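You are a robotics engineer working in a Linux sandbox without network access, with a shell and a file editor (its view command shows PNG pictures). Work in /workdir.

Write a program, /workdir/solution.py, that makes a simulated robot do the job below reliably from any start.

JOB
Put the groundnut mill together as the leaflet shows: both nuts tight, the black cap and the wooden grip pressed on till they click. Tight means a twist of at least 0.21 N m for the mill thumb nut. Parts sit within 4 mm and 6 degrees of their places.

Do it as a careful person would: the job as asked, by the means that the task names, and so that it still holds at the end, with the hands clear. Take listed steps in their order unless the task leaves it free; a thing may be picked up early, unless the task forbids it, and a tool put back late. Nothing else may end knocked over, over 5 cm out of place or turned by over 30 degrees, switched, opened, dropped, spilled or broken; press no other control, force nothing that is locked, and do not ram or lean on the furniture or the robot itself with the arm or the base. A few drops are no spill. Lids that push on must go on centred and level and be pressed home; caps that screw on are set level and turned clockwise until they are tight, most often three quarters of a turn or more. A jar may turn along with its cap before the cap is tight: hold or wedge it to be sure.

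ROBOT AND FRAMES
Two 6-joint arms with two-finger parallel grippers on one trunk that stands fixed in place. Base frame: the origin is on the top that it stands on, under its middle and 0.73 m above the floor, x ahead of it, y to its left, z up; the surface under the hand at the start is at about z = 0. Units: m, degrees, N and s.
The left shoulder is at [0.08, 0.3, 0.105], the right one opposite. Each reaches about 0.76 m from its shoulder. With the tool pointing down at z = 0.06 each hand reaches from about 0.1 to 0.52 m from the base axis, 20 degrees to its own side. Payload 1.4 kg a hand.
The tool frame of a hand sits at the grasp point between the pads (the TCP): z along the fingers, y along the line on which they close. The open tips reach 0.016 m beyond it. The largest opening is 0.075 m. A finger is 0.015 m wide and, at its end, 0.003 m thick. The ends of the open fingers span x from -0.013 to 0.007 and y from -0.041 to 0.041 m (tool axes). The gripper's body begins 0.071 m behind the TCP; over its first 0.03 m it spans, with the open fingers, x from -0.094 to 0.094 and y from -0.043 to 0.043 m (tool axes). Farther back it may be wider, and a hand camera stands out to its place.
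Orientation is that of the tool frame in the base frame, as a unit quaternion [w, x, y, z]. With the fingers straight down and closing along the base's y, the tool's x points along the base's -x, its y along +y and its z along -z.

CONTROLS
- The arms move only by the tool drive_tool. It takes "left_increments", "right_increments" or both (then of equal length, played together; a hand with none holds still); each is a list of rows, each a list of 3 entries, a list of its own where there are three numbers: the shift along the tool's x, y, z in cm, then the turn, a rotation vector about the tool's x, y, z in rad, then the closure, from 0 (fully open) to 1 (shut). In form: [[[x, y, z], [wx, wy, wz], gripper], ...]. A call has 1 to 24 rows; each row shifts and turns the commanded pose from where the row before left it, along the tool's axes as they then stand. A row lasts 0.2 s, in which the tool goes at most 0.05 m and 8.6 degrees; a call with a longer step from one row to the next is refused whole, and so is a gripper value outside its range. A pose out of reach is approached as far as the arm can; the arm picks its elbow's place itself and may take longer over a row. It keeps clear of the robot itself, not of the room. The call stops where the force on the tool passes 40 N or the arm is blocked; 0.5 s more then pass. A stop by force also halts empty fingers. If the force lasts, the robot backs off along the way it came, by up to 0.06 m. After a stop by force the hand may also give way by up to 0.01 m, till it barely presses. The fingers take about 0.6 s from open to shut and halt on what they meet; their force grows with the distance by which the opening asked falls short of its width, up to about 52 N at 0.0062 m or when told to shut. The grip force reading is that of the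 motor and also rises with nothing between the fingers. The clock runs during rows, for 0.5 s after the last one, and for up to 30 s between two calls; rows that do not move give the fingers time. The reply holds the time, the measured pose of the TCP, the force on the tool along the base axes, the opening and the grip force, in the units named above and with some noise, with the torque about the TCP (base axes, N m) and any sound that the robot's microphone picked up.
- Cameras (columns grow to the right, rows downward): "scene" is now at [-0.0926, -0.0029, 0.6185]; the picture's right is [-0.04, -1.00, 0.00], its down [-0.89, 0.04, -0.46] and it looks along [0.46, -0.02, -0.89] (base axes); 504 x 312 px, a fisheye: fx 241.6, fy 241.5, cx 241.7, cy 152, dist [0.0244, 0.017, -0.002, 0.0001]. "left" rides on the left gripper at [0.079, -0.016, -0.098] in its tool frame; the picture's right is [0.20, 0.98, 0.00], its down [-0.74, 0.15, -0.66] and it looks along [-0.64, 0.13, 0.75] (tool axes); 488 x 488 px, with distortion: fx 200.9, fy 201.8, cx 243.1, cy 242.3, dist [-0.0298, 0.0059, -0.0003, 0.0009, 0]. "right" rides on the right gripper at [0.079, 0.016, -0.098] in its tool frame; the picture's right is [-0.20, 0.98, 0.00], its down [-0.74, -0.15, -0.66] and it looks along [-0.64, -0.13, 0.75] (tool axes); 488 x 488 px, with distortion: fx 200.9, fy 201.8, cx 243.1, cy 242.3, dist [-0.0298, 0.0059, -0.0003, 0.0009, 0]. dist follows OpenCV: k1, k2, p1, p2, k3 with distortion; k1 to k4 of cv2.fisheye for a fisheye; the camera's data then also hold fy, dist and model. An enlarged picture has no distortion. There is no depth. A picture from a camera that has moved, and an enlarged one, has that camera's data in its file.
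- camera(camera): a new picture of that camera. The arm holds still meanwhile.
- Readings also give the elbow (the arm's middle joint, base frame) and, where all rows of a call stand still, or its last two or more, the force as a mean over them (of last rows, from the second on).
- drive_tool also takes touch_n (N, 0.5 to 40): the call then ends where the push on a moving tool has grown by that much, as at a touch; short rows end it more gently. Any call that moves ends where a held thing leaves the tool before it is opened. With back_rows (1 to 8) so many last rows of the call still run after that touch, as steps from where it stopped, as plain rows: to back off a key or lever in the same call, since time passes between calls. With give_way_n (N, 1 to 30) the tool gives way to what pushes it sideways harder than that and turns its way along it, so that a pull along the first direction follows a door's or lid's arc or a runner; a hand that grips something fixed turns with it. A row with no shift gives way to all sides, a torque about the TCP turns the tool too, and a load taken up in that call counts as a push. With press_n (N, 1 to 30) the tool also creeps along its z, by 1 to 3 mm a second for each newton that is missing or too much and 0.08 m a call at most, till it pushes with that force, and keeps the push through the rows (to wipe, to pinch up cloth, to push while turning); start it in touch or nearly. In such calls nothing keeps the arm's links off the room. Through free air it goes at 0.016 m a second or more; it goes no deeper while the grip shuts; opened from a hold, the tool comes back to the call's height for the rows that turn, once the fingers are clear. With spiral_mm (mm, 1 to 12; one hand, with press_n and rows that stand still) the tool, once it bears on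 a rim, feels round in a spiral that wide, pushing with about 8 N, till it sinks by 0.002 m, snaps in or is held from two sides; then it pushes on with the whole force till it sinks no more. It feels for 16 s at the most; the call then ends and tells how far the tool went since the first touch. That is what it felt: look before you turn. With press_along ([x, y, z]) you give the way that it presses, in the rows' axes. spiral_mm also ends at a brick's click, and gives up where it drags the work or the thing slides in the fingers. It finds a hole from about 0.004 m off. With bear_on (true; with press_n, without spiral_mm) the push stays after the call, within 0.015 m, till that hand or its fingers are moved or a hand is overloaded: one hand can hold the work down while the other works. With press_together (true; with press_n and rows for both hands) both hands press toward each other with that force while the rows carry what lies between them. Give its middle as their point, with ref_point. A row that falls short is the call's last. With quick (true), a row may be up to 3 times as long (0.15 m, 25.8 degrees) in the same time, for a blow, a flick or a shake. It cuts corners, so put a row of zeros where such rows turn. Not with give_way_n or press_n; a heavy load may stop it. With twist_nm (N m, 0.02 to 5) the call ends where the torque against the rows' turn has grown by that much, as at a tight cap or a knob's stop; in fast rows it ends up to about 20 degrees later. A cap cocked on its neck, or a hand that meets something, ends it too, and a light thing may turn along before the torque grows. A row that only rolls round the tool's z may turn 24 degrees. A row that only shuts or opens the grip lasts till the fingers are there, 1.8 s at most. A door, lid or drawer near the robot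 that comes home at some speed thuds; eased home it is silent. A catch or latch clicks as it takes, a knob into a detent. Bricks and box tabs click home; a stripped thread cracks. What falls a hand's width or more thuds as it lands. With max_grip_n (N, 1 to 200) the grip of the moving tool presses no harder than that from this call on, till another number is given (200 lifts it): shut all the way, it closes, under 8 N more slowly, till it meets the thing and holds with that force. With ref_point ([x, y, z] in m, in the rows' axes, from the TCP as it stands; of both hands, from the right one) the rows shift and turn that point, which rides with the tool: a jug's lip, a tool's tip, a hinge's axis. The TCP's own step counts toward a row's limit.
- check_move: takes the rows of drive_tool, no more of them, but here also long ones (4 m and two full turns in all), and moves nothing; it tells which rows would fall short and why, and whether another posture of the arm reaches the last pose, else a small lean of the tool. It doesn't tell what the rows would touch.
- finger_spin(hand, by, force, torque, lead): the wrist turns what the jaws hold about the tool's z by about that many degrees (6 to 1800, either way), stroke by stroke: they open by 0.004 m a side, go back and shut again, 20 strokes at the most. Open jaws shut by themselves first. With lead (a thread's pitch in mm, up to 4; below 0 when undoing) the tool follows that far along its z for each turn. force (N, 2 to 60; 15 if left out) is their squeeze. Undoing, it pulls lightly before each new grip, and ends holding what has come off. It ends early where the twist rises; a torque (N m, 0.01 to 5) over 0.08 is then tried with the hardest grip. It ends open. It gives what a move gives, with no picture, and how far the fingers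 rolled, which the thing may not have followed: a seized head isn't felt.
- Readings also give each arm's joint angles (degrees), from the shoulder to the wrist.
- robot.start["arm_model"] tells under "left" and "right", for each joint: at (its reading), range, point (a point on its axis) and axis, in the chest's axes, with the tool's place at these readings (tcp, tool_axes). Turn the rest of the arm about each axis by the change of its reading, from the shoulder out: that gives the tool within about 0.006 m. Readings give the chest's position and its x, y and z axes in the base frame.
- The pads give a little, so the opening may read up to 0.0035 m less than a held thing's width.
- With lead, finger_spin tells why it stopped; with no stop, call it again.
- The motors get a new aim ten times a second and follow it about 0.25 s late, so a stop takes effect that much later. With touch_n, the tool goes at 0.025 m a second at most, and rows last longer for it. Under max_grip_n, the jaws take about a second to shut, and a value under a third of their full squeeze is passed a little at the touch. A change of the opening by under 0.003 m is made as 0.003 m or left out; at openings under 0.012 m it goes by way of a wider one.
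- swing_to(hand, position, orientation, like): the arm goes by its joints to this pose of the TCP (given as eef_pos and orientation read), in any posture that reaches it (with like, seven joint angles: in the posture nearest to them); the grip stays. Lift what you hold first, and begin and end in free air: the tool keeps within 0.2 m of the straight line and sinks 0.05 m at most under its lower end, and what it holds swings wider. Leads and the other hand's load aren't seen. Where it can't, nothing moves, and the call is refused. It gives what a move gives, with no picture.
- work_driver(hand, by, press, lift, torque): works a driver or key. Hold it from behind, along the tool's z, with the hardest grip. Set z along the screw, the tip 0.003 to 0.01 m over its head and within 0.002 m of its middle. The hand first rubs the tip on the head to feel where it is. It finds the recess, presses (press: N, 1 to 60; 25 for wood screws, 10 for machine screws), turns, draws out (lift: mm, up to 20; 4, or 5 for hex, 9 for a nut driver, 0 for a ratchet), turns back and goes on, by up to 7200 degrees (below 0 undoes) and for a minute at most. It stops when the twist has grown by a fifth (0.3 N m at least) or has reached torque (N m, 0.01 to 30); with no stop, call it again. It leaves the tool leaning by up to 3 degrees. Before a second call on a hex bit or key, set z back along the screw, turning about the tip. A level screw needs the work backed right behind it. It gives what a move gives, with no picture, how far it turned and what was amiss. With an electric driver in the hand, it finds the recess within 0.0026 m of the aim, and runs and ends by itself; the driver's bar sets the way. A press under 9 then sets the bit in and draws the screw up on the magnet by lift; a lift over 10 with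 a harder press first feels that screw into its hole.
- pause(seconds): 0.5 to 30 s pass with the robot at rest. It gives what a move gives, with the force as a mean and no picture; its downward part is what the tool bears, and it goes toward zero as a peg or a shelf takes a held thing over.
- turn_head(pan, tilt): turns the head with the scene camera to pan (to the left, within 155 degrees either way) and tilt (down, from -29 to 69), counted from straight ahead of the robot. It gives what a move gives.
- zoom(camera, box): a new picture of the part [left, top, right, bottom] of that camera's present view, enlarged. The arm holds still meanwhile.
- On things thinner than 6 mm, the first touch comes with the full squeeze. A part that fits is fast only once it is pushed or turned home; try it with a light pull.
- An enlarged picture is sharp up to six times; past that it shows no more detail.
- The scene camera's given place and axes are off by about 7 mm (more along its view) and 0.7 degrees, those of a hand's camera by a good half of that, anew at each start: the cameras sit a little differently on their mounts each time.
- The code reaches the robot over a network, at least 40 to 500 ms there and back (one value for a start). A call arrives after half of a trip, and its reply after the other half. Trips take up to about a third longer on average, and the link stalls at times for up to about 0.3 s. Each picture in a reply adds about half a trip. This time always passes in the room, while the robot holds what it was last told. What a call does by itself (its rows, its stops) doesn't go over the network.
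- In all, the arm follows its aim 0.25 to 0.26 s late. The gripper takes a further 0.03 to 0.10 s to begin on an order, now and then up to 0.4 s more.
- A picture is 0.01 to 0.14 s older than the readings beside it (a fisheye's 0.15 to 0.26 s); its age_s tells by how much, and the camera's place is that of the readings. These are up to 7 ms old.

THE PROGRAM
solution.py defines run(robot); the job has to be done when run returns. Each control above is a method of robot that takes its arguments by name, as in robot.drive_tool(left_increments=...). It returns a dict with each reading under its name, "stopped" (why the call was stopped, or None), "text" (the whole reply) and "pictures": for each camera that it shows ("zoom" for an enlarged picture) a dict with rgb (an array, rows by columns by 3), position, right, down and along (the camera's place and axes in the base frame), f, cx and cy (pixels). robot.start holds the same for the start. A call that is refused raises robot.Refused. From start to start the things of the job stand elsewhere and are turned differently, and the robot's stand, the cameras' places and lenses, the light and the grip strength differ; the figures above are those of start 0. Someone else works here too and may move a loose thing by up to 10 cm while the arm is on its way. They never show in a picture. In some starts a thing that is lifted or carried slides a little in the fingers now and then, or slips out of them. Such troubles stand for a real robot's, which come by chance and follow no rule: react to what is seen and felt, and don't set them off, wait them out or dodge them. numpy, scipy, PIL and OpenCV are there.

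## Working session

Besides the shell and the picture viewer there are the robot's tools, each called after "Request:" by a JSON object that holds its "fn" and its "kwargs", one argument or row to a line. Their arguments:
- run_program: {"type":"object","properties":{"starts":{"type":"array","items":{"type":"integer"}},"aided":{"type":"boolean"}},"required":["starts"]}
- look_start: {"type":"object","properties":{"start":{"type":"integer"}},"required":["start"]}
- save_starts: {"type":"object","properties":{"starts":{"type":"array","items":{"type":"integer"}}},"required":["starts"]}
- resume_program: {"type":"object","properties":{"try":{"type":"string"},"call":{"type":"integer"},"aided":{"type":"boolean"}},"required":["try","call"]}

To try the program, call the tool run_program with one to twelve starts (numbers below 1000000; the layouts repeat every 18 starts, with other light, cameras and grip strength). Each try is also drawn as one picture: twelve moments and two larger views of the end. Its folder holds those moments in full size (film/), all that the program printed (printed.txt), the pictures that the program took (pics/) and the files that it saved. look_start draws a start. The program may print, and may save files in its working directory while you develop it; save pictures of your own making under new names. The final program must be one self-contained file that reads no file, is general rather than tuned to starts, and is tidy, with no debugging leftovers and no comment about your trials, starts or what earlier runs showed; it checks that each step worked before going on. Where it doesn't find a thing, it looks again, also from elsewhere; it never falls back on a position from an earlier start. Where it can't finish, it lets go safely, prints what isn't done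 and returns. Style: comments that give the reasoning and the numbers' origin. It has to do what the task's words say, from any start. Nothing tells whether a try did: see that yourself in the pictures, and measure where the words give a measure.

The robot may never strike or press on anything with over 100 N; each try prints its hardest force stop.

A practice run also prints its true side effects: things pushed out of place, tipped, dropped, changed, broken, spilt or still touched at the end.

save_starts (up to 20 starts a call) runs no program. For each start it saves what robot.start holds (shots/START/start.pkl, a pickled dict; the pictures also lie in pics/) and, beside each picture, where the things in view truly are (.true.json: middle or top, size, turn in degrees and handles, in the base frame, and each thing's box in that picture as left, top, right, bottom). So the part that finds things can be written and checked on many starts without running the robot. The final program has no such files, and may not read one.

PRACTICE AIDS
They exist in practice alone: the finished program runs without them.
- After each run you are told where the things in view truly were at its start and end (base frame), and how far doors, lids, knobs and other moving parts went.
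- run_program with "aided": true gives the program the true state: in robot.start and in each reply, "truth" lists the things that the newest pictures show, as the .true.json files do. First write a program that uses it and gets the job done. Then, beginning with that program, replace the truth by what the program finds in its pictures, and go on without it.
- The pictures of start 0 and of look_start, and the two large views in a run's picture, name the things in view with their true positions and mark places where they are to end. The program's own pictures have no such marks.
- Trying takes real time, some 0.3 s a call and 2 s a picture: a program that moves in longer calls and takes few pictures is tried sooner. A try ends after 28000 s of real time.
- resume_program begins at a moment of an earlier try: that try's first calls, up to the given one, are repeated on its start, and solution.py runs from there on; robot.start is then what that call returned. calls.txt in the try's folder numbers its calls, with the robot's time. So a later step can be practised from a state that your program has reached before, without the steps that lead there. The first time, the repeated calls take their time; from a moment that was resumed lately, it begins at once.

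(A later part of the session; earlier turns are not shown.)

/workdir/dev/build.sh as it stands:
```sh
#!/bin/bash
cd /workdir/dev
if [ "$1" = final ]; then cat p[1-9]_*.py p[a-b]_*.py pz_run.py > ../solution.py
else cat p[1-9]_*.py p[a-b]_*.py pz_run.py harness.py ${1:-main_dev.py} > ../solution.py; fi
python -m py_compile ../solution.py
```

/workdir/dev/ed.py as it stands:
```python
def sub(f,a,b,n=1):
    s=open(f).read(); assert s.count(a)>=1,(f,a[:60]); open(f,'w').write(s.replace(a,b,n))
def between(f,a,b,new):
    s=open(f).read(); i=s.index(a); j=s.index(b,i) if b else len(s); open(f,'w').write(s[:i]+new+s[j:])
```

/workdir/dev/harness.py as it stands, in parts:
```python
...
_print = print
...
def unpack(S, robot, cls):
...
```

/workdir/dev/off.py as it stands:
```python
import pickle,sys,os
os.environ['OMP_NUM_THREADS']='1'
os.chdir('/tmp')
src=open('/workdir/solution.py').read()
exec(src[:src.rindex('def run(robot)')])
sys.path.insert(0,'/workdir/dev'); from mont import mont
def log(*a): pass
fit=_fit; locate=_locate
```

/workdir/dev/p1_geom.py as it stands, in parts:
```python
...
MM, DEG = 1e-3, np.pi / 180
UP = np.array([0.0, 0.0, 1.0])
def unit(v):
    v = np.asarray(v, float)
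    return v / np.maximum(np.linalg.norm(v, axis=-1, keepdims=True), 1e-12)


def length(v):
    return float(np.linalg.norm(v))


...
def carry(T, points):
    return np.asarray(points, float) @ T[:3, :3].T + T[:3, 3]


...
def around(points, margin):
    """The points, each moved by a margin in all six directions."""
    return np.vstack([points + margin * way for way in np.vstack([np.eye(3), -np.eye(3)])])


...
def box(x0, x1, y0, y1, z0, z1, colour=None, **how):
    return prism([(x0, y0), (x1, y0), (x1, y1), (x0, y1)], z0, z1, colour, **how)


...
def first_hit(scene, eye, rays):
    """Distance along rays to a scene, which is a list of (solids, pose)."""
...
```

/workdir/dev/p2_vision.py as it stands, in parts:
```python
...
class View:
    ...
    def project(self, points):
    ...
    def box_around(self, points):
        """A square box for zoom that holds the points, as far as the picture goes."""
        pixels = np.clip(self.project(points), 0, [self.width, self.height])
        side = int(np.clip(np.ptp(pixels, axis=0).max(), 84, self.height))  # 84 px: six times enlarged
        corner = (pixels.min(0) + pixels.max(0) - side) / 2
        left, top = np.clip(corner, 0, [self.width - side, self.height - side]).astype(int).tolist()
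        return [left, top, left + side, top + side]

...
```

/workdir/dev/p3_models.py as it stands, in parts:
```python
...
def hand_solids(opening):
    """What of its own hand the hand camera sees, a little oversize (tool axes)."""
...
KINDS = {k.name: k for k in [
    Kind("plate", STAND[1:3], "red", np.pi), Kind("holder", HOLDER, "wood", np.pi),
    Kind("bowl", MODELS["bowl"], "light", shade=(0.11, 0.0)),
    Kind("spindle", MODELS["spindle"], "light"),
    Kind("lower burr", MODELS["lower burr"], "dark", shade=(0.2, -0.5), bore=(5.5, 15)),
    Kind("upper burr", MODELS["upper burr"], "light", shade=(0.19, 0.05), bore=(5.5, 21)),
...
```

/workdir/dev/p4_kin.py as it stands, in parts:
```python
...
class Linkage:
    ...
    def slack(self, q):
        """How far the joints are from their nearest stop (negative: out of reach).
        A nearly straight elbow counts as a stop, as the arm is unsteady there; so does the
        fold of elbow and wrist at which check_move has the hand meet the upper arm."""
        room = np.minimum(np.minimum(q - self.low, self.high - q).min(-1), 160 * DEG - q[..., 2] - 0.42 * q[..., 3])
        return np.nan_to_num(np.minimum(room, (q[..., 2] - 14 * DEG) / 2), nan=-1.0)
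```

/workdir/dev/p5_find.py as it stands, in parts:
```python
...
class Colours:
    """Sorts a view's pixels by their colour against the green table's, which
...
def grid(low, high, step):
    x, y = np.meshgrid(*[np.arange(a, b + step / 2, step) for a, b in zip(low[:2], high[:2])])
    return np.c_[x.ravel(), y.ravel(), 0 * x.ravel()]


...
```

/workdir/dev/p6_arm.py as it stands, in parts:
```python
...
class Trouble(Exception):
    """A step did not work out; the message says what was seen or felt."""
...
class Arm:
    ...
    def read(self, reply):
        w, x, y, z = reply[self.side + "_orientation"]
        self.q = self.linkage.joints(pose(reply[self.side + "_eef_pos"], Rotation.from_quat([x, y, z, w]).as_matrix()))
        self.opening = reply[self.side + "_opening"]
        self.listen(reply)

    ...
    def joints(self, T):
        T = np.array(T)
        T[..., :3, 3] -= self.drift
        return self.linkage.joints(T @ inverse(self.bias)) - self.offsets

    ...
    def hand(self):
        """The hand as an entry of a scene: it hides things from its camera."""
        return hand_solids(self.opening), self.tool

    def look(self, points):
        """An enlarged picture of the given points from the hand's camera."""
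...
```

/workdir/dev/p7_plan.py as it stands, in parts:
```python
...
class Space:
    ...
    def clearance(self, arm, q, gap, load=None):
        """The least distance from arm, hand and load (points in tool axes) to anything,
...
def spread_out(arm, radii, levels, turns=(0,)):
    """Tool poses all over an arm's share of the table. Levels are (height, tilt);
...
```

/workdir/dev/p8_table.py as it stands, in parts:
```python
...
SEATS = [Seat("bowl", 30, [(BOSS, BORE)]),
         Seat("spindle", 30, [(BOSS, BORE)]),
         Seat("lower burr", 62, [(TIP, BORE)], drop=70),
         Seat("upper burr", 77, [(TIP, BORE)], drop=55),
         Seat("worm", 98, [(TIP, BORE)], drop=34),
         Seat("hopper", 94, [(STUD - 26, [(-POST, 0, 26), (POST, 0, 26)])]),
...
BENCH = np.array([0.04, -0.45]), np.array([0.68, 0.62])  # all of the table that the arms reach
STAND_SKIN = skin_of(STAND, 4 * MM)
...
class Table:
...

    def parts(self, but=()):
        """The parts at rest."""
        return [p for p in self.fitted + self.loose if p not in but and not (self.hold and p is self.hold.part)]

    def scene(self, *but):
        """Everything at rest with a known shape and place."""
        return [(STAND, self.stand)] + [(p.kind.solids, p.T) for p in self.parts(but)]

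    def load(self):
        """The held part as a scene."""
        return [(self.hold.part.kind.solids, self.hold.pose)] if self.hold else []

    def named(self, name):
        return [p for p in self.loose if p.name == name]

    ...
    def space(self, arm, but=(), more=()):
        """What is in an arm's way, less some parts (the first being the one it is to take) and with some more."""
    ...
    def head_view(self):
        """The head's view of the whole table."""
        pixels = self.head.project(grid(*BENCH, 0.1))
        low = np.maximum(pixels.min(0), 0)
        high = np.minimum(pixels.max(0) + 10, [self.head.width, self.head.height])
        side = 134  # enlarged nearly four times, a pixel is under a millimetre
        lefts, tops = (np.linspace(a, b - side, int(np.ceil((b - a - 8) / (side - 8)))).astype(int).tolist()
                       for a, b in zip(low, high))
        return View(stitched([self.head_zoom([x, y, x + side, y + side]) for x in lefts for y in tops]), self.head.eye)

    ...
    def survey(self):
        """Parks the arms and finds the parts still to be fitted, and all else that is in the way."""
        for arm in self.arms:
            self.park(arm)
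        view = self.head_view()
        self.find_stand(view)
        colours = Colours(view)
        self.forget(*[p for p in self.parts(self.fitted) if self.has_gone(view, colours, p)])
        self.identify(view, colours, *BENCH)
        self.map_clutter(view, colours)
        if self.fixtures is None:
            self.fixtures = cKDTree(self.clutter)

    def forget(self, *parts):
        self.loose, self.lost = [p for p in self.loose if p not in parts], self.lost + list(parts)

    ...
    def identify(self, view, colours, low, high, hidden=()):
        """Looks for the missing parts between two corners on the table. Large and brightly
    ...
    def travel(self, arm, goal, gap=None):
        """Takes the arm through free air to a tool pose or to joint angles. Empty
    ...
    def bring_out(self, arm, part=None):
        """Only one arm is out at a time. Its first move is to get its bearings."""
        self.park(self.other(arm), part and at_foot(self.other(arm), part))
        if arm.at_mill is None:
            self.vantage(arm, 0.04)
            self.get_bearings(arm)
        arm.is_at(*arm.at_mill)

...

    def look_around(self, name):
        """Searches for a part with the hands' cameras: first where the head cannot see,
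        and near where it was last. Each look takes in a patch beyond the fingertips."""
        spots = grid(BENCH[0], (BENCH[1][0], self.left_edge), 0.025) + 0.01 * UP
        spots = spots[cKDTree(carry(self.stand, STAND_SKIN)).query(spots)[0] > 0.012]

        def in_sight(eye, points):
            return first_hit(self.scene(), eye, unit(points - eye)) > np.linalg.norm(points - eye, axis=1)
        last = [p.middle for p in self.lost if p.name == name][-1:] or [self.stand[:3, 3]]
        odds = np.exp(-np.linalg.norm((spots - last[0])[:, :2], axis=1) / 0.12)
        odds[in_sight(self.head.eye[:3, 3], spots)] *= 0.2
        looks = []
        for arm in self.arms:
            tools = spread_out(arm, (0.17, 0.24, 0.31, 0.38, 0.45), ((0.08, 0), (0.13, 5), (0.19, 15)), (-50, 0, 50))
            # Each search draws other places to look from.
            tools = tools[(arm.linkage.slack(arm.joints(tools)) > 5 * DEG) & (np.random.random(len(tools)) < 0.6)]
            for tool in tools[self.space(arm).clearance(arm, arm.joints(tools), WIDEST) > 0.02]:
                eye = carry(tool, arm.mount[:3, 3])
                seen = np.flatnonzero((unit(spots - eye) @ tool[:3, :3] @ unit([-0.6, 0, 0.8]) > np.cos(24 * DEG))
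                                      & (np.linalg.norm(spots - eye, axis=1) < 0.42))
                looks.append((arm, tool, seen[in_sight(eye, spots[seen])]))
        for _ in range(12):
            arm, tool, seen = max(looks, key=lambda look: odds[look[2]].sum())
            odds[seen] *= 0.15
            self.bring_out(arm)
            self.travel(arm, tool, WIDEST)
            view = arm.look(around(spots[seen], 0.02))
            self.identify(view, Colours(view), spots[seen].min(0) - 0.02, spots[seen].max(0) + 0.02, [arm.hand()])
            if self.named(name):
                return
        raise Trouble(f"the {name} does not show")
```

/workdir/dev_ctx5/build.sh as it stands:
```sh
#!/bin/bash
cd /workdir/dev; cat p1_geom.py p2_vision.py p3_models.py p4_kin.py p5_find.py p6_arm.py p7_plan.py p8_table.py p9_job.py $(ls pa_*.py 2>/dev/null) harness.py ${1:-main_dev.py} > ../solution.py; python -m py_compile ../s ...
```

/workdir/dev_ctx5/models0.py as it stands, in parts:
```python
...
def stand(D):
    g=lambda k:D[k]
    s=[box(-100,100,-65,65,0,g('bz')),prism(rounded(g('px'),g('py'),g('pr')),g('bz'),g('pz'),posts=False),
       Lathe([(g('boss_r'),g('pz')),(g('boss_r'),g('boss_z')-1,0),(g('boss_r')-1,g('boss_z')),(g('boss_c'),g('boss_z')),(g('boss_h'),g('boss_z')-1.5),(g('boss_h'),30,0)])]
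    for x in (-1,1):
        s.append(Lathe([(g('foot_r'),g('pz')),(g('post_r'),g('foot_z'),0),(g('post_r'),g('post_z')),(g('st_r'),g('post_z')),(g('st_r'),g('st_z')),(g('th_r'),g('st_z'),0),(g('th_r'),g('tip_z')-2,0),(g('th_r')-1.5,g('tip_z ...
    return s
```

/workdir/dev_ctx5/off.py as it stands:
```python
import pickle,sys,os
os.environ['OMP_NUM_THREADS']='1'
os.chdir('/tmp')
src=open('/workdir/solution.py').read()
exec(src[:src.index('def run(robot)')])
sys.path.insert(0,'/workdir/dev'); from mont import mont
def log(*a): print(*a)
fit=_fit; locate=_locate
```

```bash
cd /workdir/dev; cat p6_arm.py; sed -n 1,45p plan17.py
```

```text
# ----------------------------------------------------------------------------
# Driving an arm accurately in spite of its soft, sticky joints.
# ----------------------------------------------------------------------------
WIDEST = 0.075


class Trouble(Exception):
    """A step did not work out; the message says what was seen or felt."""


class Mistaken(Exception):
    """A thing lies otherwise than was thought, which is no fault of the move."""


class Arm:
    """Poses given to and got from an Arm are true ones. Pictures supply what the motors'
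    readings lack: the joints' `offsets`, and for the rest a turn (`bias`) and a shift (`drift`)."""

    # A joint follows only once its aim is this far beyond it (measured in small steps).
    PLAY = np.array([0.05, 0.1, 0.1, 0.75, 0.6, 0.7]) * DEG
    SAG = np.array([0.4, 1, 1, 2, 1.2, 1.2]) * DEG  # in free air no joint trails its aim by more
    STIFFNESS = np.array([200, 240, 190, 11, 11, 10])  # N m a radian, measured while pressing

    def __init__(self, robot, side, sounds):
        self.robot, self.side, self.sounds = robot, side, sounds
        self.linkage = Linkage(robot.start["arm_model"][side], np.array(robot.start["chest position"]))
        self.offsets, self.bias, self.drift, self.sightings = np.zeros(6), np.eye(4), np.zeros(3), []
        self.read(robot.start)
        self.aim, self.gap = self.q.copy(), WIDEST
        self.lean = np.zeros(6)  # how much of its play each joint has taken up, -1 to 1
        self.lens = View(robot.start["pictures"][side])
        self.given_mount = inverse(self.linkage.tool(self.q)) @ self.lens.eye
        self.mount = self.given_mount
        self.at_mill = None  # the tool's true pose and the joints when the mill was last seen

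    def read(self, reply):
        w, x, y, z = reply[self.side + "_orientation"]
        self.q = self.linkage.joints(pose(reply[self.side + "_eef_pos"], Rotation.from_quat([x, y, z, w]).as_matrix()))
        self.opening = reply[self.side + "_opening"]
        self.listen(reply)

    def listen(self, reply):
        heard = reply["text"].partition("heard:")[2].partition("\n")[0]
        self.sounds += heard.replace(",", " ").split()

    @property
    def tool(self):
        return self.tools(self.q)

    def tools(self, q):
        T = self.linkage.tool(q + self.offsets) @ self.bias
        T[..., :3, 3] += self.drift
        return T

    def joints(self, T):
        T = np.array(T)
        T[..., :3, 3] -= self.drift
        return self.linkage.joints(T @ inverse(self.bias)) - self.offsets

    def is_at(self, T, q=None):
        """Takes note that the tool truly is at T, with the joints as they are or at q."""
        reading = self.linkage.tool((self.q if q is None else q) + self.offsets)
        self.bias, self.drift = pose(axes=reading[:3, :3].T @ T[:3, :3]), T[:3, 3] - reading[:3, 3]

    def learn(self, shift, angle):
        """Keeps the tool's present pose as a sighting, good to a shift and an angle."""
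        self.sightings = [s for s in self.sightings if np.abs(s[0] - self.q).max() > 6 * DEG]
        self.sightings.append((self.q, self.tool, np.repeat([shift, angle], 3)))
        self.fit_offsets()

    def unlearn(self):
        """Goes back to the oldest sighting: the later ones may be of a stand that had been moved."""
        self.sightings, self.at_mill = self.sightings[:1], None
        if self.sightings:
            self.fit_offsets()

    def fit_offsets(self):
        """Fits the joints' offsets to the sightings. That carries what was seen over to other postures."""
        q, seen, errors = (np.array(column) for column in zip(*self.sightings))
        # Big joints are found up to a degree off, the wrist's up to 6; the arm's foot some millimetres.
        likely = np.r_[np.array([0.7, 0.7, 0.7, 3, 3, 4]) * DEG, [6 * MM] * 3]

        def misses(x):
            tools = self.linkage.tool(q + x[:6])
            turns = Rotation.from_matrix(seen[:, :3, :3] @ tools[:, :3, :3].transpose(0, 2, 1)).as_rotvec()
            return np.r_[(np.c_[(seen - tools)[:, :3, 3] - x[6:], turns] / errors).ravel(), x / likely]
        self.offsets = least_squares(misses, np.r_[self.offsets, 0, 0, 0], x_scale=likely, loss="soft_l1").x[:6]
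        self.is_at(seen[-1], q[-1])

    def hand(self):
        """The hand as an entry of a scene: it hides things from its camera."""
        return hand_solids(self.opening), self.tool

    def look(self, points):
        """An enlarged picture of the given points from the hand's camera."""
        self.lens.eye = self.tool @ self.mount
        reply = self.robot.zoom(camera=self.side, box=self.lens.box_around(points))
        view = View(reply["pictures"]["zoom"])
        self.listen(reply)
        # The wrist creeps on after a move; the picture tells where it has got to.
        self.q = self.linkage.joints(view.eye @ inverse(self.given_mount))
        view.eye = self.tool @ self.mount
        return view

    def find_mount(self):
        """Places the camera on the hand by the two open fingertips, which must
        show dark against a plain ground. Their corners lie at `tips`."""
        tips = np.array([[6.5, side * (self.opening / MM / 2 + 1.3), 15.5] for side in (-1, 1)]) * MM
        view = self.look(carry(self.tool, np.vstack([tips + [0, side * 0.022, 0] for side in (-1, 1)])))
        view.eye = self.given_mount
        grey = view.rgb.mean(2)
        dark = np.argwhere(grey < 0.55 * np.median(grey))[:, ::-1]
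        seen = []
        for pixel in view.project(tips):
            near = dark[np.linalg.norm(dark - pixel, axis=1) < 0.1 * view.focal[0]]
            if len(near) < 50:
                raise Trouble(f"the {self.side} fingertips do not show")
            seen.append(near[near[:, 1] < near[:, 1].min() + 4].mean(0))
        offset = least_squares(lambda by: (view.project(tips + by * MM) - seen).ravel(), np.zeros(3)).x
        self.mount = shifted(self.given_mount, -offset * MM)

    def send(self, aims, gap=None, **how):
        """Plays joint aims as rows of drive_tool. A change of the fingers' gap comes
        first, in a row of its own. Returns why it stopped, or None."""
        gap = self.gap if gap is None else float(np.clip(gap, 0, WIDEST))
        rows, last = [], self.aim
        for aim in [self.aim] * (gap != self.gap) + list(aims):
            whole = inverse(self.linkage.tool(last)) @ self.linkage.tool(aim)
            # A row may go 50 mm and 8.6 degrees at most.
            count = int(max(length(whole[:3, 3]) / 0.044, length(turn_of(whole)) / (7.5 * DEG))) + 1
            between = np.linspace(last, aim, count + 1)
            for a, b in zip(between, between[1:]):
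                step = inverse(self.linkage.tool(a)) @ self.linkage.tool(b)
                rows.append((b, [(step[:3, 3] * 100).tolist(), turn_of(step).tolist(), 1 - gap / WIDEST]))
            last = aim
        for first in range(0, len(rows), 24):
            some, sag = rows[first:first + 24], self.aim - self.q
            reply = self.robot.drive_tool(**{self.side + "_increments": [row for _, row in some]}, **how)
            self.read(reply)
            self.gap = gap
            for aim, _ in some:
                self.lean = np.clip(self.lean + (aim - self.aim) / self.PLAY / 2, -1, 1)
                self.aim = aim
            if reply["stopped"] or "commanded pose is now the measured" in reply["text"]:
                self.aim, self.lean = self.q.copy(), np.zeros(6)
                return (reply["stopped"] or "it fell short").partition(";")[0]
            if "out of reach" in reply["text"]:
                self.aim = self.q + sag
                return "it was out of reach"
        return None

    @property
    def sag(self):
        """How far the joints' load holds them back from their aims."""
        return self.aim - self.q - self.lean * self.PLAY

    def follow(self, path, gap=None, sag=None, **how):
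        """Takes the joints along a path, aiming ahead of each by its sag and its play."""
        sag = self.sag if sag is None else sag
        aims, lean = [], self.lean
        for before, q in zip([self.q, *path], path):
            # The play is crossed gradually, or the readings' scatter would make it hunt.
            lean = np.clip(lean + (q - before) / (0.3 * DEG), -1, 1)
            aims.append(q + sag + lean * self.PLAY)
        stopped = self.send(aims + aims[-1:], gap, **how)
        if not stopped:
            self.lean = lean
        return stopped

    def through(self, poses, **how):
        path = self.joints(poses)
        if np.min(self.linkage.slack(path)) < -1 * DEG:
            raise Trouble("a move would leave the arm's reach")
        return self.follow(path, **how)

    def line(self, goal, speed=0.05, **how):
        """Moves the tool straight to a pose, at `speed` in m/s."""
        start = self.tool
        far = max(length(goal[:3, 3] - start[:3, 3]), 0.15 * length(turn_of(inverse(start) @ goal)))
        count = int(far / (0.2 * speed)) + 1
        return self.through([blend(start, goal, (n + 1) / count) for n in range(count)], **how)

    def withdraw(self, by):
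        """Shifts the tool straight by a vector, as far as the arm reaches."""
        path = self.joints([shifted(self.tool, share * by) for share in np.linspace(0, 1, int(length(by) / 0.01) + 2)[1:]])
        path = path[:np.argmin(np.r_[self.linkage.slack(path), -1] > 0)]
        return self.follow(path) if len(path) else None

    def slopes(self, point):
        """How a point of the tool (tool axes) moves with each joint, 3 x 6."""
        return np.array([carry(T, point) - carry(self.tool, point) for T in self.tools(self.q + np.eye(6) * 1e-4)]).T / 1e-4

    def nudge(self, point, by, rows=1, force=0.0, **how):
        """Shifts a point of the tool by the three big joints alone. They have hardly any play, so
        this is the exact way to go a few millimetres. `force` (N) is added to the point's downward
        push: each joint is aimed ahead by as much as its share will bend it, or the soft wrist
        would turn the push aside."""
        slopes = self.slopes(point)
        step = np.r_[np.linalg.solve(slopes[:, :3], by), 0, 0, 0] - force * slopes[2] / self.STIFFNESS
        aims = [np.clip(self.aim + step * min(n / rows, 1), self.linkage.low, self.linkage.high) for n in range(1, rows + 2)]
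        return self.send(aims, **how)

    def settle(self, goal, point=(0, 0, 0), within=0.9 * MM):
        """Brings the tool to a pose, above all its `point` (tool axes)."""
        for attempt in range(4):
            if np.abs(self.aim - self.q)[3:5].max() > 4.5 * DEG:  # some 5 N bend the wrist so; more would shove the mill
                self.send([self.q + np.clip(self.aim - self.q, -self.SAG, self.SAG)])
                raise Trouble(f"the {self.side} hand has caught on something")
            miss = carry(goal, point) - carry(self.tool, point)
            if attempt < 2 and (length(turn_of(inverse(goal) @ self.tool)) > 0.9 * DEG or length(miss) > 5 * MM):
                stopped = self.line(goal)
            elif length(miss) > within:
                stopped = self.nudge(point, miss * (1 if length(miss) > 2 * MM else 0.7))
            else:
                return
            if stopped:
                raise Trouble(f"the {self.side} hand was stopped: {stopped}")

    def set_gap(self, gap, **how):
        return self.send([], gap, **how)
# offline: survey + plan every layout with teleporting arms
exec(open('/workdir/dev/off.py').read())
import json, glob, time, multiprocessing as mp
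cv2.setNumThreads(1)
ALL=[0,1,2,3,4,6,7,8,9,10,11,12,13,14,15,16,17]
class Fake:
    def __init__(s,n): s.start=pickle.load(open(f'/workdir/shots/{n}/start.pkl','rb'))
def make(n):
    L=pickle.load(open(glob.glob(f'/workdir/runs/00[89]_start{n}/log.pkl')[0],'rb'))
    J=Assembler(Fake(n))
    J.head=View(L['wide']); J.head_view=lambda p=None: View(stitched(L['tiles']),J.head.eye)
    for a in J.arms: a.q=PARK.copy()
    J.survey()
    if os.environ.get('SEED'):
        rng=np.random.default_rng([n,int(os.environ['SEED'])])
        tr=json.load(open(f'/workdir/shots/{n}/pics/000_scene.true.json'))['things']
        ds=[np.array(t['centre'][:2])-p.middle[:2] for t in tr for p in J.loose if NAMES.get(p.name)==t['name'] and p.name!='nut']
        by=pose(np.r_[np.median(ds,0)+rng.normal(0,0.003,2),0])
        J.stand,J.head.eye,J.clutter=by@J.stand,by@J.head.eye,carry(by,J.clutter); J.left_edge+=by[1,3]; J.fixtures=cKDTree(J.clutter)
        for p in J.loose: p.T=by@p.T
        for a in J.arms: a.offsets=rng.normal(0,[.3,.3,.3,2,2,3])*DEG; a.drift=rng.normal(0,0.003,3)
    return J
f = lambda T: 'h%.0f t%.0f' % (np.arctan2(-T[0, 1], T[1, 1]) / DEG, np.arccos(-T[2, 2]) / DEG)
def go(J,arm,goal,gap):
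    if is_tucked(arm): arm.q=PARK.copy()
    goal=arm.joints(goal) if np.ndim(goal)==2 else goal
    nodes=J.space(arm).route(arm,goal,gap,J.load_points(arm)); arm.q=goal; return len(nodes)
def do(J,part,m,out):
    t=time.time(); arm=m.arm; other=J.arms[arm is J.arms[0]]; legs=[]
    try:
        if not is_parked(other): legs.append(go(J,other,PARK,WIDEST))
        if at_foot(other,part): other.q=tucking(other)[-1]; legs.append(' TUCK')
        part.T=m.source; way=approach(part.name,m.grasp,part.T)
        legs.append(go(J,arm,shifted(part.T@m.grasp.start,1.3*way),m.grasp.gap))
        J.hold=Hold(arm,part,m.grasp,inverse(m.grasp.tool)); arm.q=arm.joints(shifted(part.T@m.grasp.start,0.058*UP))
        if m.seat:
            legs.append(go(J,arm,J.hold.tool_for(m.at(m.seat.top+15*MM,m.twist)),m.grasp.width))
        else:
            legs.append(go(J,arm,J.hold.tool_for(shifted(m.target,0.035*UP)),m.grasp.width))
    except Trouble as e: legs.append('!! '+str(e))
    if m.seat:
        part.T=m.at(m.seat.height); J.loose.remove(part); J.fitted.append(part); arm.q=arm.joints(m.at(m.seat.top+12*MM,m.twist)@m.grasp.tool)
    else:
        part.T=settled(part.name,m.target); part.reach=1.0; part.staged+=1; arm.q=arm.joints(shifted(m.target@m.grasp.tool,approach(part.name,m.grasp,m.target)))
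    J.hold=None
```

```bash
cd /workdir/dev; ls ../runs/055_start129 | grep -v "^f[0-9]" | head -40; ls ../runs/055_start129/pics | sed -n '1,3p'; ls ../runs/055_start129/pics | wc -l; cat pic; cat /tmp/mm.py; sed -n 45,80p plan17.py; sed -n 1,80p p2_vision.py
```

```text
calls.txt
film
film.png
head0014.pkl
head0065.pkl
head0071.pkl
head0077.pkl
head0083.pkl
head0086.pkl
head0089.pkl
head0116.pkl
head0119.pkl
head0123.pkl
head0126.pkl
head0155.pkl
head0176.pkl
head0181.pkl
head0185.pkl
head0188.pkl
head0212.pkl
head0218.pkl
head0221.pkl
head0247.pkl
head0317.pkl
head0364.pkl
head0369.pkl
head0375.pkl
head0381.pkl
head0387.pkl
head0390.pkl
head0471.pkl
head0474.pkl
head0701.pkl
head0719.pkl
head0723.pkl
head0726.pkl
head0729.pkl
head0735.pkl
head0739.pkl
head0742.pkl
000_left.json
000_left.png
000_right.json
956
#!/usr/bin/env python
# pic RUN size cols pattern...
import sys,glob,cv2
sys.path.insert(0,'/workdir/dev'); from mont import mont
d=sorted(glob.glob('/workdir/runs/'+sys.argv[1]+'*'))[0]
fs=[f for p in sys.argv[4:] for f in sorted(glob.glob(d+'/'+p+'*'))]
mont([cv2.imread(f)[...,::-1] for f in fs],int(sys.argv[3]),int(sys.argv[2]),'/tmp/m.png',[f.split('/')[-1][:-4] for f in fs]); print(len(fs))
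import sys,glob,cv2
sys.path.insert(0,'/workdir/dev'); from mont import mont
d=sys.argv[1]; a,b=int(sys.argv[2]),int(sys.argv[3]); step=int(sys.argv[4]) if len(sys.argv)>4 else 1
fs=[f for f in sorted(glob.glob(f'/workdir/runs/{d}/pics/*.png'),key=lambda f:int(f.split('/')[-1].split('_')[0])) if a<=int(f.split('/')[-1].split('_')[0])<=b][::step]
mont([cv2.imread(f)[...,::-1] for f in fs],int(sys.argv[5]) if len(sys.argv)>5 else 4,int(sys.argv[6]) if len(sys.argv)>6 else 330,'/tmp/m.png',[f.split('/')[-1][:-4] for f in fs]); print(len(fs))
    J.hold=None
    if m.merit<0.35 or not m.seat or part.name in('grip','crank') or any(isinstance(l,str) for l in legs): out.append(f"{part.name[:7]}:{arm.side[0]}{'' if m.seat else '>'}{' '+f(m.target@m.grasp.tool) if m.seat and part.name in('grip',) else ''}{' skew%.0f'%(length(turn_of(inverse(m.grasp.start)@m.grasp.tool))/DEG) if np.abs(m.grasp.start-m.grasp.tool).max()>1e-6 else ''} {m.merit:.2f}"+''.join(l for l in legs if isinstance(l,str))+(' (%.0fs)'%(time.time()-t) if time.time()-t>5 else ''))
def job(n):
    out=[]; t0=time.process_time()
    try:
        J=make(n); out.append('missing %s'%[k for k in KINDS if k!='plate' and J.missing(k)>0])
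        for step in range(13):
            J.daring=0.0; tries=0
            if step==2 and J.missing('grip'): J.loose.append(Part('grip',pickle.load(open('/workdir/runs/029_start0/state_12.pkl','rb'))['loose'][-1][1])); print(J.loose[-1].middle)
            for part,m in iter(J.early_move,None): out.append('EARLY'); do(J,part,m,out)
            while len(J.fitted)==step:
                part=J.named(SEATS[step].name)[0]
                try: m=J.choose_move(part,step)
                except Trouble:
                    out.append('DARING'); tries+=1
                    if tries>2: raise
                    continue
                do(J,part,m,out)
            if step==CAP:
                while abs(J.astray)>2.5*DEG:
                    a,tools=J.best_fork(32,8); out+=['fork %s %.0f'%(a.side[0],J.astray/DEG)]*bool(abs(J.astray)>0.15)
                    hub=J.fitted[CRANK].T[:3,3]; J.fitted[CRANK].T=turned_about(J.fitted[CRANK].T,swing(*((T[:3,3]-hub)*[1,1,0] for T in tools[[0,-1]])),hub)
            if step==9: J.fitted[1].T=upright(J.fitted[1].T[:3,3],np.random.default_rng(n).uniform(0,1.05))
            if SEATS[step].name=='nut':
                a,tools=J.widest_swivel(J.fitted[step]); out+=[f'swivel {a.side[0]} {len(tools)*7}']*(len(tools)<10)
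        J.fitted[CRANK].T=J.stand@DROOPING; a,c=J.best_clamp()
        J.fitted[CRANK].T=turned_about(J.fitted[CRANK].T,0.1*UP,J.stand[:3,3]); b,tools=J.best_fork(57,28.4)
        o=J.arms[a is J.arms[0]]
        go(J,o,PARK,WIDEST); go(J,a,J.stand @ DROOPING @ c @ pose((0, 0, -0.06)),WIDEST)
    except Exception as e: out.append('FAIL '+str(e))
    _print(n,'cpu %.0f'%(time.process_time()-t0),' | '.join(out),flush=True)
if __name__=='__main__':
    mp.Pool(2).map(job,[int(a) for a in sys.argv[1:]] or ALL,1)


# ----------------------------------------------------------------------------
# Pictures, and fitting a model's edges to them.
# ----------------------------------------------------------------------------
class View:
    """A picture with its camera. eye is the camera's pose (right, down, along)."""

    def __init__(self, picture, eye=None):
        self.rgb = np.asarray(picture["rgb"])
        self.height, self.width = self.rgb.shape[:2]
        self.focal = np.array([picture["f"], picture.get("fy", picture["f"])], float)
        self.centre = np.array([picture["cx"], picture["cy"]], float)
        self.model, self.dist = picture.get("model"), picture.get("dist")
        axes = np.array([picture["right"], picture["down"], picture["along"]], float).T
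        u, _, vt = np.linalg.svd(axes)
        self.eye = pose(picture["position"], u @ vt) if eye is None else eye
        # Logarithms make an edge as strong in shade as in bright light.
        self.log = cv2.GaussianBlur(np.log(self.rgb.astype(np.float32) + 12), (0, 0), 0.8)

    def project(self, points):
        c = carry(inverse(self.eye), np.atleast_2d(points))
        xy = c[..., :2] / np.maximum(c[..., 2:], 1e-3)
        rr = np.sum(xy * xy, -1, keepdims=True) if self.model else None
        if self.model == "fisheye":
            a = np.arctan(np.sqrt(rr))
            xy = unit(xy) * a * (1 + sum(k * a ** (2 * i + 2) for i, k in enumerate(self.dist)))
        elif self.model:
            k1, k2, p1, p2 = self.dist[:4]
            x, y, rr = xy[:, :1], xy[:, 1:], np.minimum(rr, 4.0)
            xy = xy * (1 + k1 * rr + k2 * rr * rr) + np.hstack(
                [2 * p1 * x * y + p2 * (rr + 2 * x * x), p1 * (rr + 2 * y * y) + 2 * p2 * x * y])
        return xy * self.focal + self.centre

    def inside(self, pixels, margin=0):
        return np.all((pixels >= margin) & (pixels <= np.array([self.width, self.height]) - 1 - margin), -1)

    def box_around(self, points):
        """A square box for zoom that holds the points, as far as the picture goes."""
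        pixels = np.clip(self.project(points), 0, [self.width, self.height])
        side = int(np.clip(np.ptp(pixels, axis=0).max(), 84, self.height))  # 84 px: six times enlarged
        corner = (pixels.min(0) + pixels.max(0) - side) / 2
        left, top = np.clip(corner, 0, [self.width - side, self.height - side]).astype(int).tolist()
        return [left, top, left + side, top + side]

    def pick(self, image, pixels, beyond):
        """The image's values at the nearest pixels; `beyond` outside of it."""
        column = np.clip(pixels[..., 0] + 0.5, 0, self.width - 1).astype(int)
        row = np.clip(pixels[..., 1] + 0.5, 0, self.height - 1).astype(int)
        return np.where(self.inside(pixels), image[row, column], beyond)

    def sample(self, image, pixels):
        pixels = np.asarray(pixels, np.float32)
        return cv2.remap(image, pixels[..., 0], pixels[..., 1], cv2.INTER_LINEAR,
                         borderMode=cv2.BORDER_REPLICATE)


def visible_edges(view, solids, T, others, spacing=5.0):
    """Points on the edges that the view shows of a model at T, with their
    directions, about `spacing` pixels apart."""
    eye = view.eye[:3, 3]
    local_eye = carry(inverse(T), eye)
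    found = [edge for solid in solids for edge in solid.edges(local_eye, spacing / view.focal[0])]
    points = carry(T, np.vstack([p for p, _ in found]))
    along = np.vstack([d for _, d in found]) @ T[:3, :3].T
    keep = view.inside(view.project(points), 3) & ((points - eye) @ view.eye[:3, 2] > 0.02)
    points, along = points[keep], along[keep]
    far = np.linalg.norm(points - eye, axis=1)
    keep = first_hit([(solids, T)] + list(others), eye, unit(points - eye)) > far - 0.7 * MM
    return points[keep], along[keep]


def edge_normals(view, points, along):
    pixels = view.project(points)
    tangent = unit(view.project(points + 0.2 * MM * along) - pixels)
    return pixels, tangent, np.c_[-tangent[:, 1], tangent[:, 0]]


def edge_profiles(view, pixels, tangent, normal, reach):
    """How much like an edge (0 to 1) the picture is at each whole pixel up to
```

```bash
cd /workdir/dev; python /tmp/mm.py 055_start129 955 1076 1 6 250
```

```text
44
```

View /tmp/m.png

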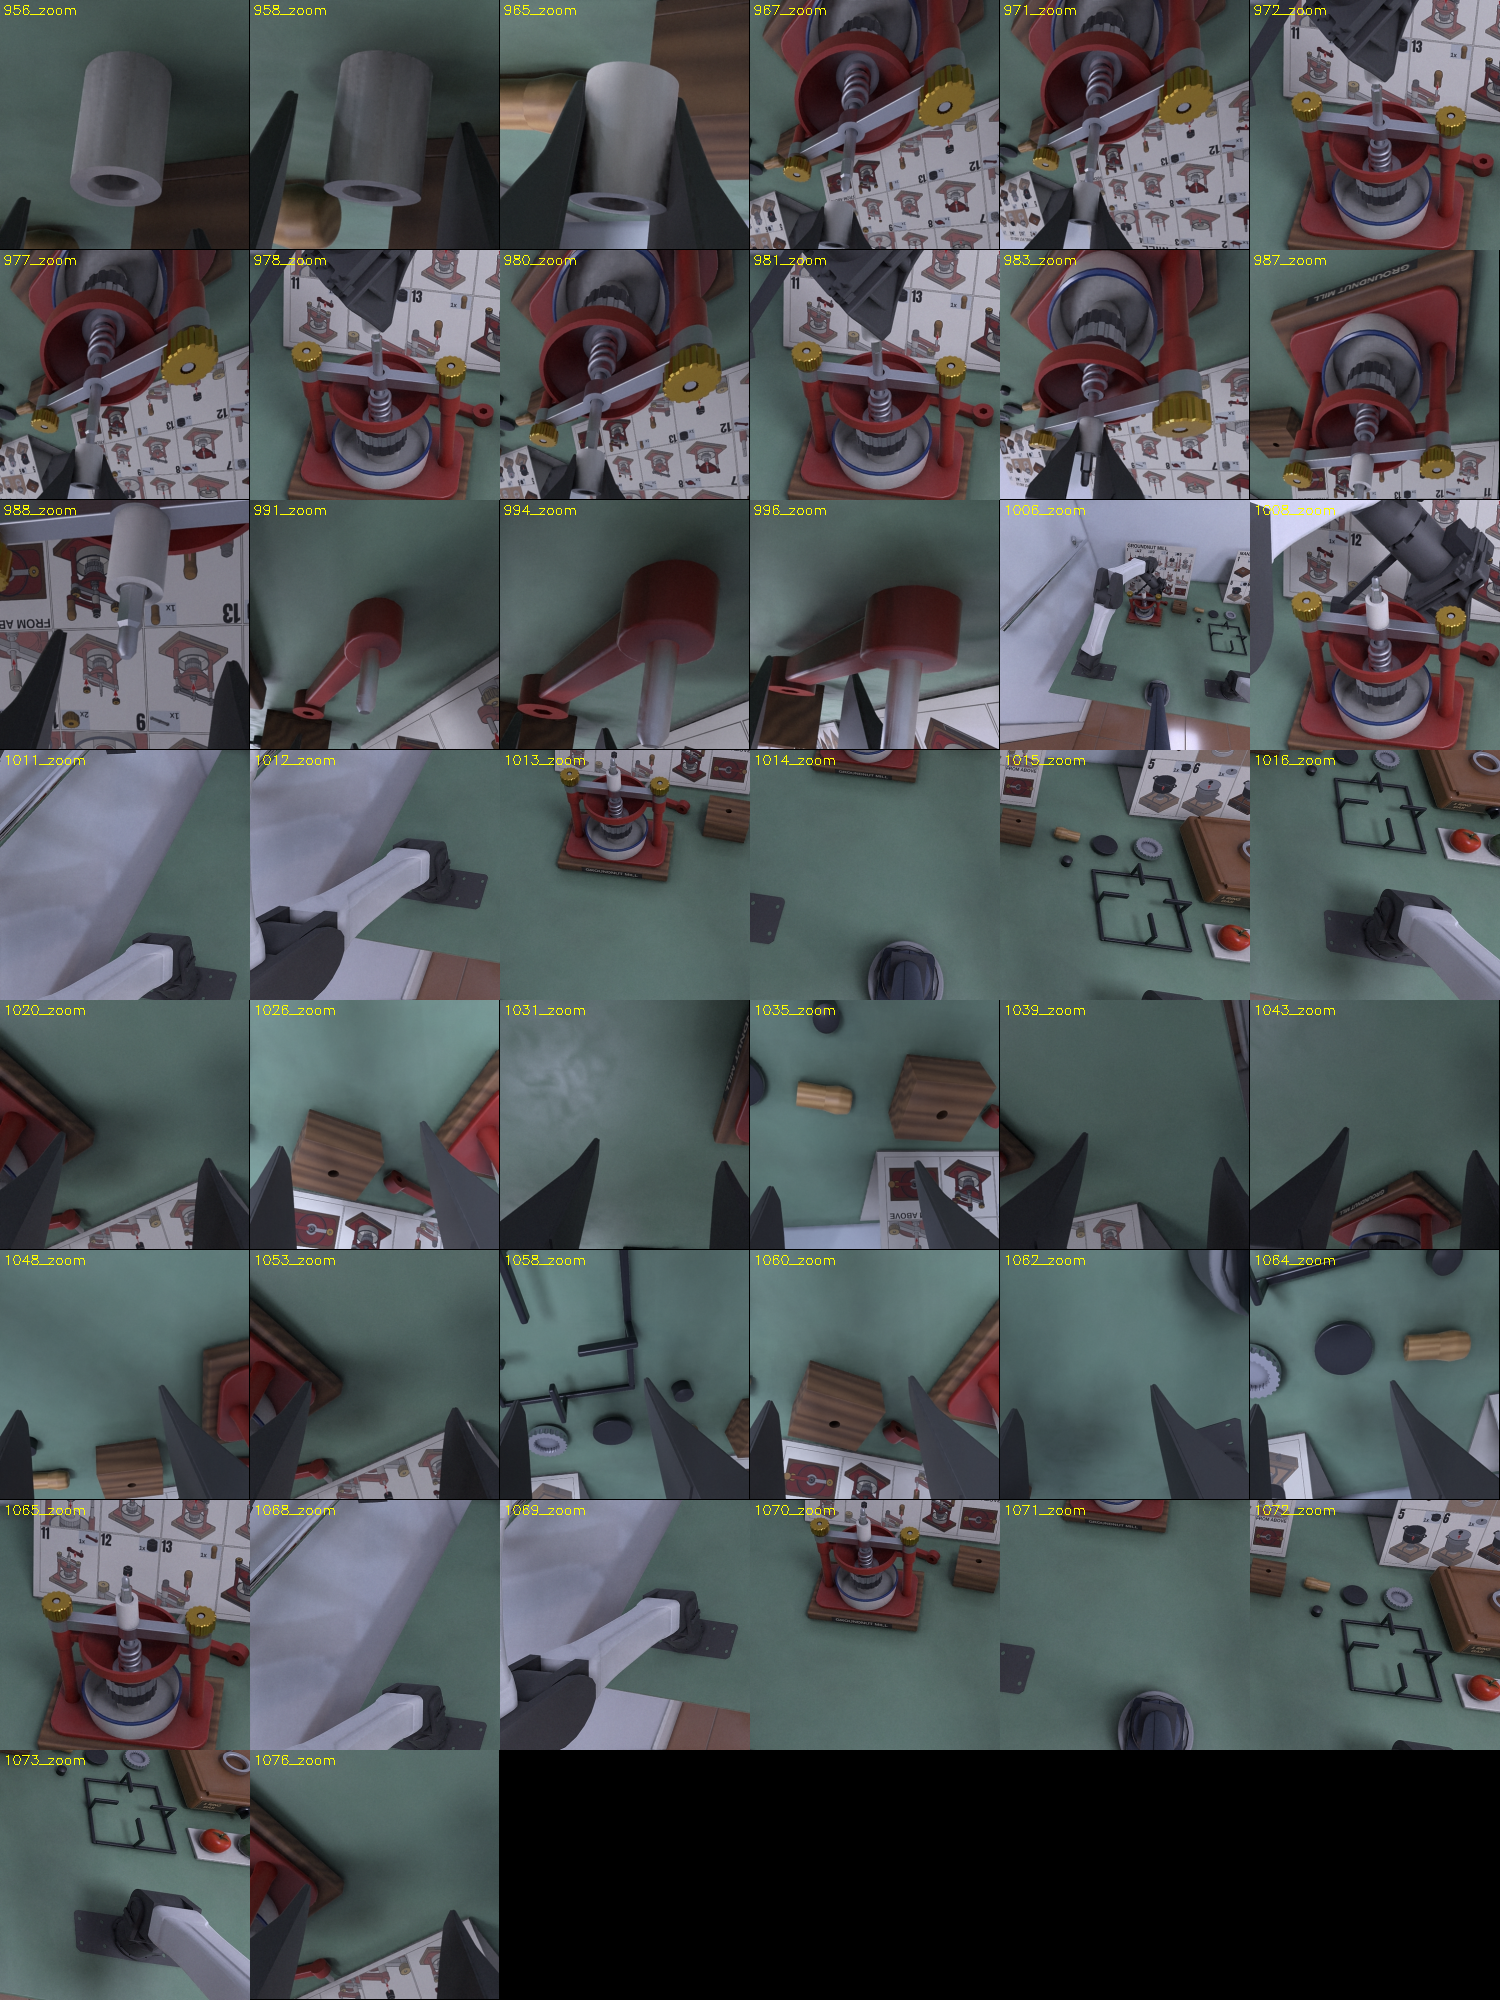

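```bash
cd /workdir/dev; mkdir -p bak/v056a; cp p*_*.py bak/v056a/; cat > /tmp/e.py <<'EOF'
from ed import *
f='p8_table.py'
sub(f,'''    def parts(self, but=()):''','''    @property
    def bench(self):
        """The corners between which parts are looked for. A lost one may have rolled back beside the trunk."""
        return BENCH[0] - [0.11 * bool(self.lost), 0], BENCH[1]

    def parts(self, but=()):''')
sub(f,'''pixels = self.head.project(grid(*BENCH, 0.1))''','''pixels = self.head.project(grid(*self.bench, 0.1))''')
sub(f,'''self.identify(view, colours, *BENCH)''','''self.identify(view, colours, *self.bench)''')
s=open(f).read()
i=s.index('    def look_around(self, name):')
s=s[:i]+'''    def look_around(self, name):
        """Searches for a part with the hands' cameras: first where the head cannot see,
        and near where it was last. Each look takes in a patch round the nearly shut fingers."""
        spots, gap = grid(self.bench[0], (BENCH[1][0], self.left_edge), 0.025) + 0.01 * UP, 0.01
        spots = spots[cKDTree(carry(self.stand, STAND_SKIN)).query(spots)[0] > 0.012]

        def in_sight(eye, points, *more):
            return first_hit(self.scene() + list(more), eye, unit(points - eye)) > np.linalg.norm(points - eye, axis=1)
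        last = [p.middle for p in self.lost if p.name == name][-1:] or [self.stand[:3, 3]]
        odds = np.exp(-np.linalg.norm((spots - last[0])[:, :2], axis=1) / 0.12)
        odds[in_sight(self.head.eye[:3, 3], spots)] *= 0.2
        looks = []
        for arm in self.arms:
            tools = spread_out(arm, (0.17, 0.24, 0.31, 0.38, 0.45), ((0.08, 5), (0.11, 30), (0.18, 15), (0.2, 35)),
                               (-70, -35, 0, 35, 70))
            # Each search draws other places to look from.
            tools = tools[(arm.linkage.slack(arm.joints(tools)) > 5 * DEG) & (np.random.random(len(tools)) < 0.5)]
            for tool in tools[self.space(arm).clearance(arm, arm.joints(tools), gap) > 0.02]:
                eye = carry(tool, arm.mount[:3, 3])
                seen = np.flatnonzero((unit(spots - eye) @ tool[:3, :3] @ unit([-0.4, 0, 0.9]) > np.cos(24 * DEG))
                                      & (np.linalg.norm(spots - eye, axis=1) < 0.4))
                looks.append((arm, tool, seen[in_sight(eye, spots[seen], (hand_solids(gap), tool))]))
        for _ in range(12):
            arm, tool, seen = max(looks, key=lambda look: odds[look[2]].sum())
            odds[seen] *= 0.15
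            self.bring_out(arm)
            self.travel(arm, tool, gap)
            view = arm.look(around(spots[seen], 0.01 + KINDS[name].size / 2))
            self.identify(view, Colours(view), spots[seen].min(0) - 0.02, spots[seen].max(0) + 0.02, [arm.hand()])
            if self.named(name):
                return
        raise Trouble(f"the {name} does not show")
'''
open(f,'w').write(s)
EOF
PYTHONPATH=. python /tmp/e.py; ./build.sh; cat > t121.py <<'EOF'
exec(open('/workdir/dev/off.py').read())
import time
class R: pass
for run,true in (('055_start129',(0.545,0.046)),('055_start122',None),('055_start130',(-0.047,-0.112))):
    import glob
    st=sorted(glob.glob(f'/workdir/runs/{run}/state_*.pkl'),key=lambda f:int(f.split('_')[-1][:-4]))[-1]
    J=unpack(pickle.load(open(st,'rb')),R(),Assembler); name=SEATS[len(J.fitted)].name
    part=J.named(name)[0]; J.forget(part); true=np.r_[true,0.01] if true else part.middle
    _print(run,name,part.middle,true)
    J.bring_out=lambda *a:None
    def trav(arm,tool,gap): arm.q=arm.joints(tool); arm.opening=gap
    J.travel=trav
    def lk(arm):
        def g(points):
            arm.lens.eye=arm.tool@arm.mount; box=arm.lens.box_around(points); eye=arm.lens.eye[:3,3]
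            P=true+np.array([[0,0,0],[.04,0,0],[-.04,0,0],[0,.04,0],[0,-.04,0]])
            px=arm.lens.project(P); inb=np.all((px>box[:2])&(px<box[2:]),1)
            vis=first_hit(J.scene()+[arm.hand()],eye,unit(P-eye))>np.linalg.norm(P-eye,axis=1)
            _print('  ',arm.side,np.round(arm.tool[:3,3]*1000),'tilt %.0f'%(np.arccos(-arm.tool[2,2])/DEG),box,(inb&vis).astype(int),'dist %.2f'%length(true-eye))
            return None
        return g
    for a in J.arms: a.look=lk(a)
    J.identify=lambda *a:None
    globals()['Colours']=lambda v:None
    t=time.time()
    try: J.look_around(name)
    except Trouble: pass
    _print(time.time()-t)
EOF
python t121.py
```

```text
055_start129 crank [0.52 0.05 0.02] [0.55 0.05 0.01]
   left [494. 184. 110.] tilt 30 [161, 59, 359, 257] [1 1 1 1 0] dist 0.31
   right [ 494. -184.  110.] tilt 30 [142, 4, 395, 257] [1 0 1 0 0] dist 0.39
   left [440. 300. 200.] tilt 35 [143, 13, 342, 212] [1 1 0 1 1] dist 0.44
   right [ 494. -184.  110.] tilt 30 [133, 0, 402, 269] [1 1 1 1 0] dist 0.37
   right [ 230. -130.  110.] tilt 30 [132, 0, 398, 266] [0 0 0 1 1] dist 0.50
   left [230. 300. 180.] tilt 15 [105, 12, 338, 245] [0 0 0 0 0] dist 0.57
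   left [440. 300. 180.] tilt 15 [100, 16, 340, 256] [0 0 0 0 0] dist 0.36
   right [ 510. -300.  110.] tilt 30 [140, 7, 395, 262] [0 1 0 1 0] dist 0.48
   right [450. -75. 110.] tilt 30 [151, 28, 383, 260] [1 1 1 0 1] dist 0.31
   right [ 224. -256.  180.] tilt 15 [143, 10, 382, 249] [0 0 0 0 0] dist 0.58
   right [122. -68. 110.] tilt 30 [149, 6, 402, 259] [0 0 0 0 0] dist 0.54
   right [450. -75. 200.] tilt 35 [151, 0, 379, 228] [1 1 1 1 1] dist 0.32
2.4660634994506836
055_start122 crank [0.55 0.27 0.02] [0.55 0.27 0.02]
   left [427. 398. 180.] tilt 15 [138, 23, 366, 251] [1 1 0 1 0] dist 0.34
   left [450.  75. 110.] tilt 30 [107, 8, 361, 262] [1 0 1 1 0] dist 0.35
   left [389. 490. 110.] tilt 30 [92, 4, 351, 263] [0 1 0 1 0] dist 0.37
   left [510. 300. 200.] tilt 35 [112, 0, 331, 219] [1 1 1 1 1] dist 0.26
   right [250.  29. 110.] tilt 30 [129, 0, 400, 271] [0 0 0 0 1] dist 0.52
   left [495. 416. 200.] tilt 35 [118, 9, 325, 216] [0 0 0 1 0] dist 0.28
   left [329. 455. 110.] tilt 30 [97, 6, 354, 263] [0 0 1 1 0] dist 0.41
   right [329. -31. 110.] tilt 30 [139, 5, 390, 256] [0 1 0 0 1] dist 0.48
   left [427. 398. 180.] tilt 15 [138, 23, 366, 251] [1 1 0 1 0] dist 0.34
   left [230. 300. 110.] tilt 30 [98, 0, 355, 257] [0 0 0 0 0] dist 0.37
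   right [450. -75. 110.] tilt 30 [132, 0, 387, 255] [0 0 0 0 0] dist 0.41
   left [329. 145. 110.] tilt 30 [87, 0, 360, 273] [1 1 0 0 1] dist 0.38
2.3490538597106934
055_start130 collar [ 0.06 -0.03  0.01] [-0.05 -0.11  0.01]
   right [ 104. -136.  180.] tilt 15 [157, 39, 365, 247] [1 1 0 1 1] dist 0.32
   right [140.  -1. 180.] tilt 15 [165, 48, 365, 248] [0 0 0 0 0] dist 0.32
   left [158. -67. 180.] tilt 15 [119, 38, 329, 248] [0 1 0 0 1] dist 0.35
   right [ 268. -180.  110.] tilt 30 [160, 53, 364, 257] [0 0 0 0 0] dist 0.33
   right [158.  67. 110.] tilt 30 [169, 55, 359, 245] [0 0 0 0 0] dist 0.23
   left [ 176. -135.  110.] tilt 30 [117, 38, 329, 250] [0 0 0 0 0] dist 0.29
   left [427. 202. 180.] tilt 15 [137, 52, 325, 240] [0 0 0 0 0] dist 0.60
   right [140.  -1. 110.] tilt 30 [162, 46, 372, 256] [0 0 0 0 0] dist 0.31
   right [ 224. -344.  180.] tilt 15 [156, 37, 364, 245] [0 0 0 0 0] dist 0.39
   left [  60. -150.  110.] tilt 30 [124, 46, 321, 243] [1 1 1 1 1] dist 0.25
   right [ 427. -202.  180.] tilt 15 [163, 47, 369, 253] [0 0 0 0 0] dist 0.46
   right [176. 135. 110.] tilt 30 [151, 32, 371, 252] [0 0 0 0 0] dist 0.27
2.2836294174194336
```

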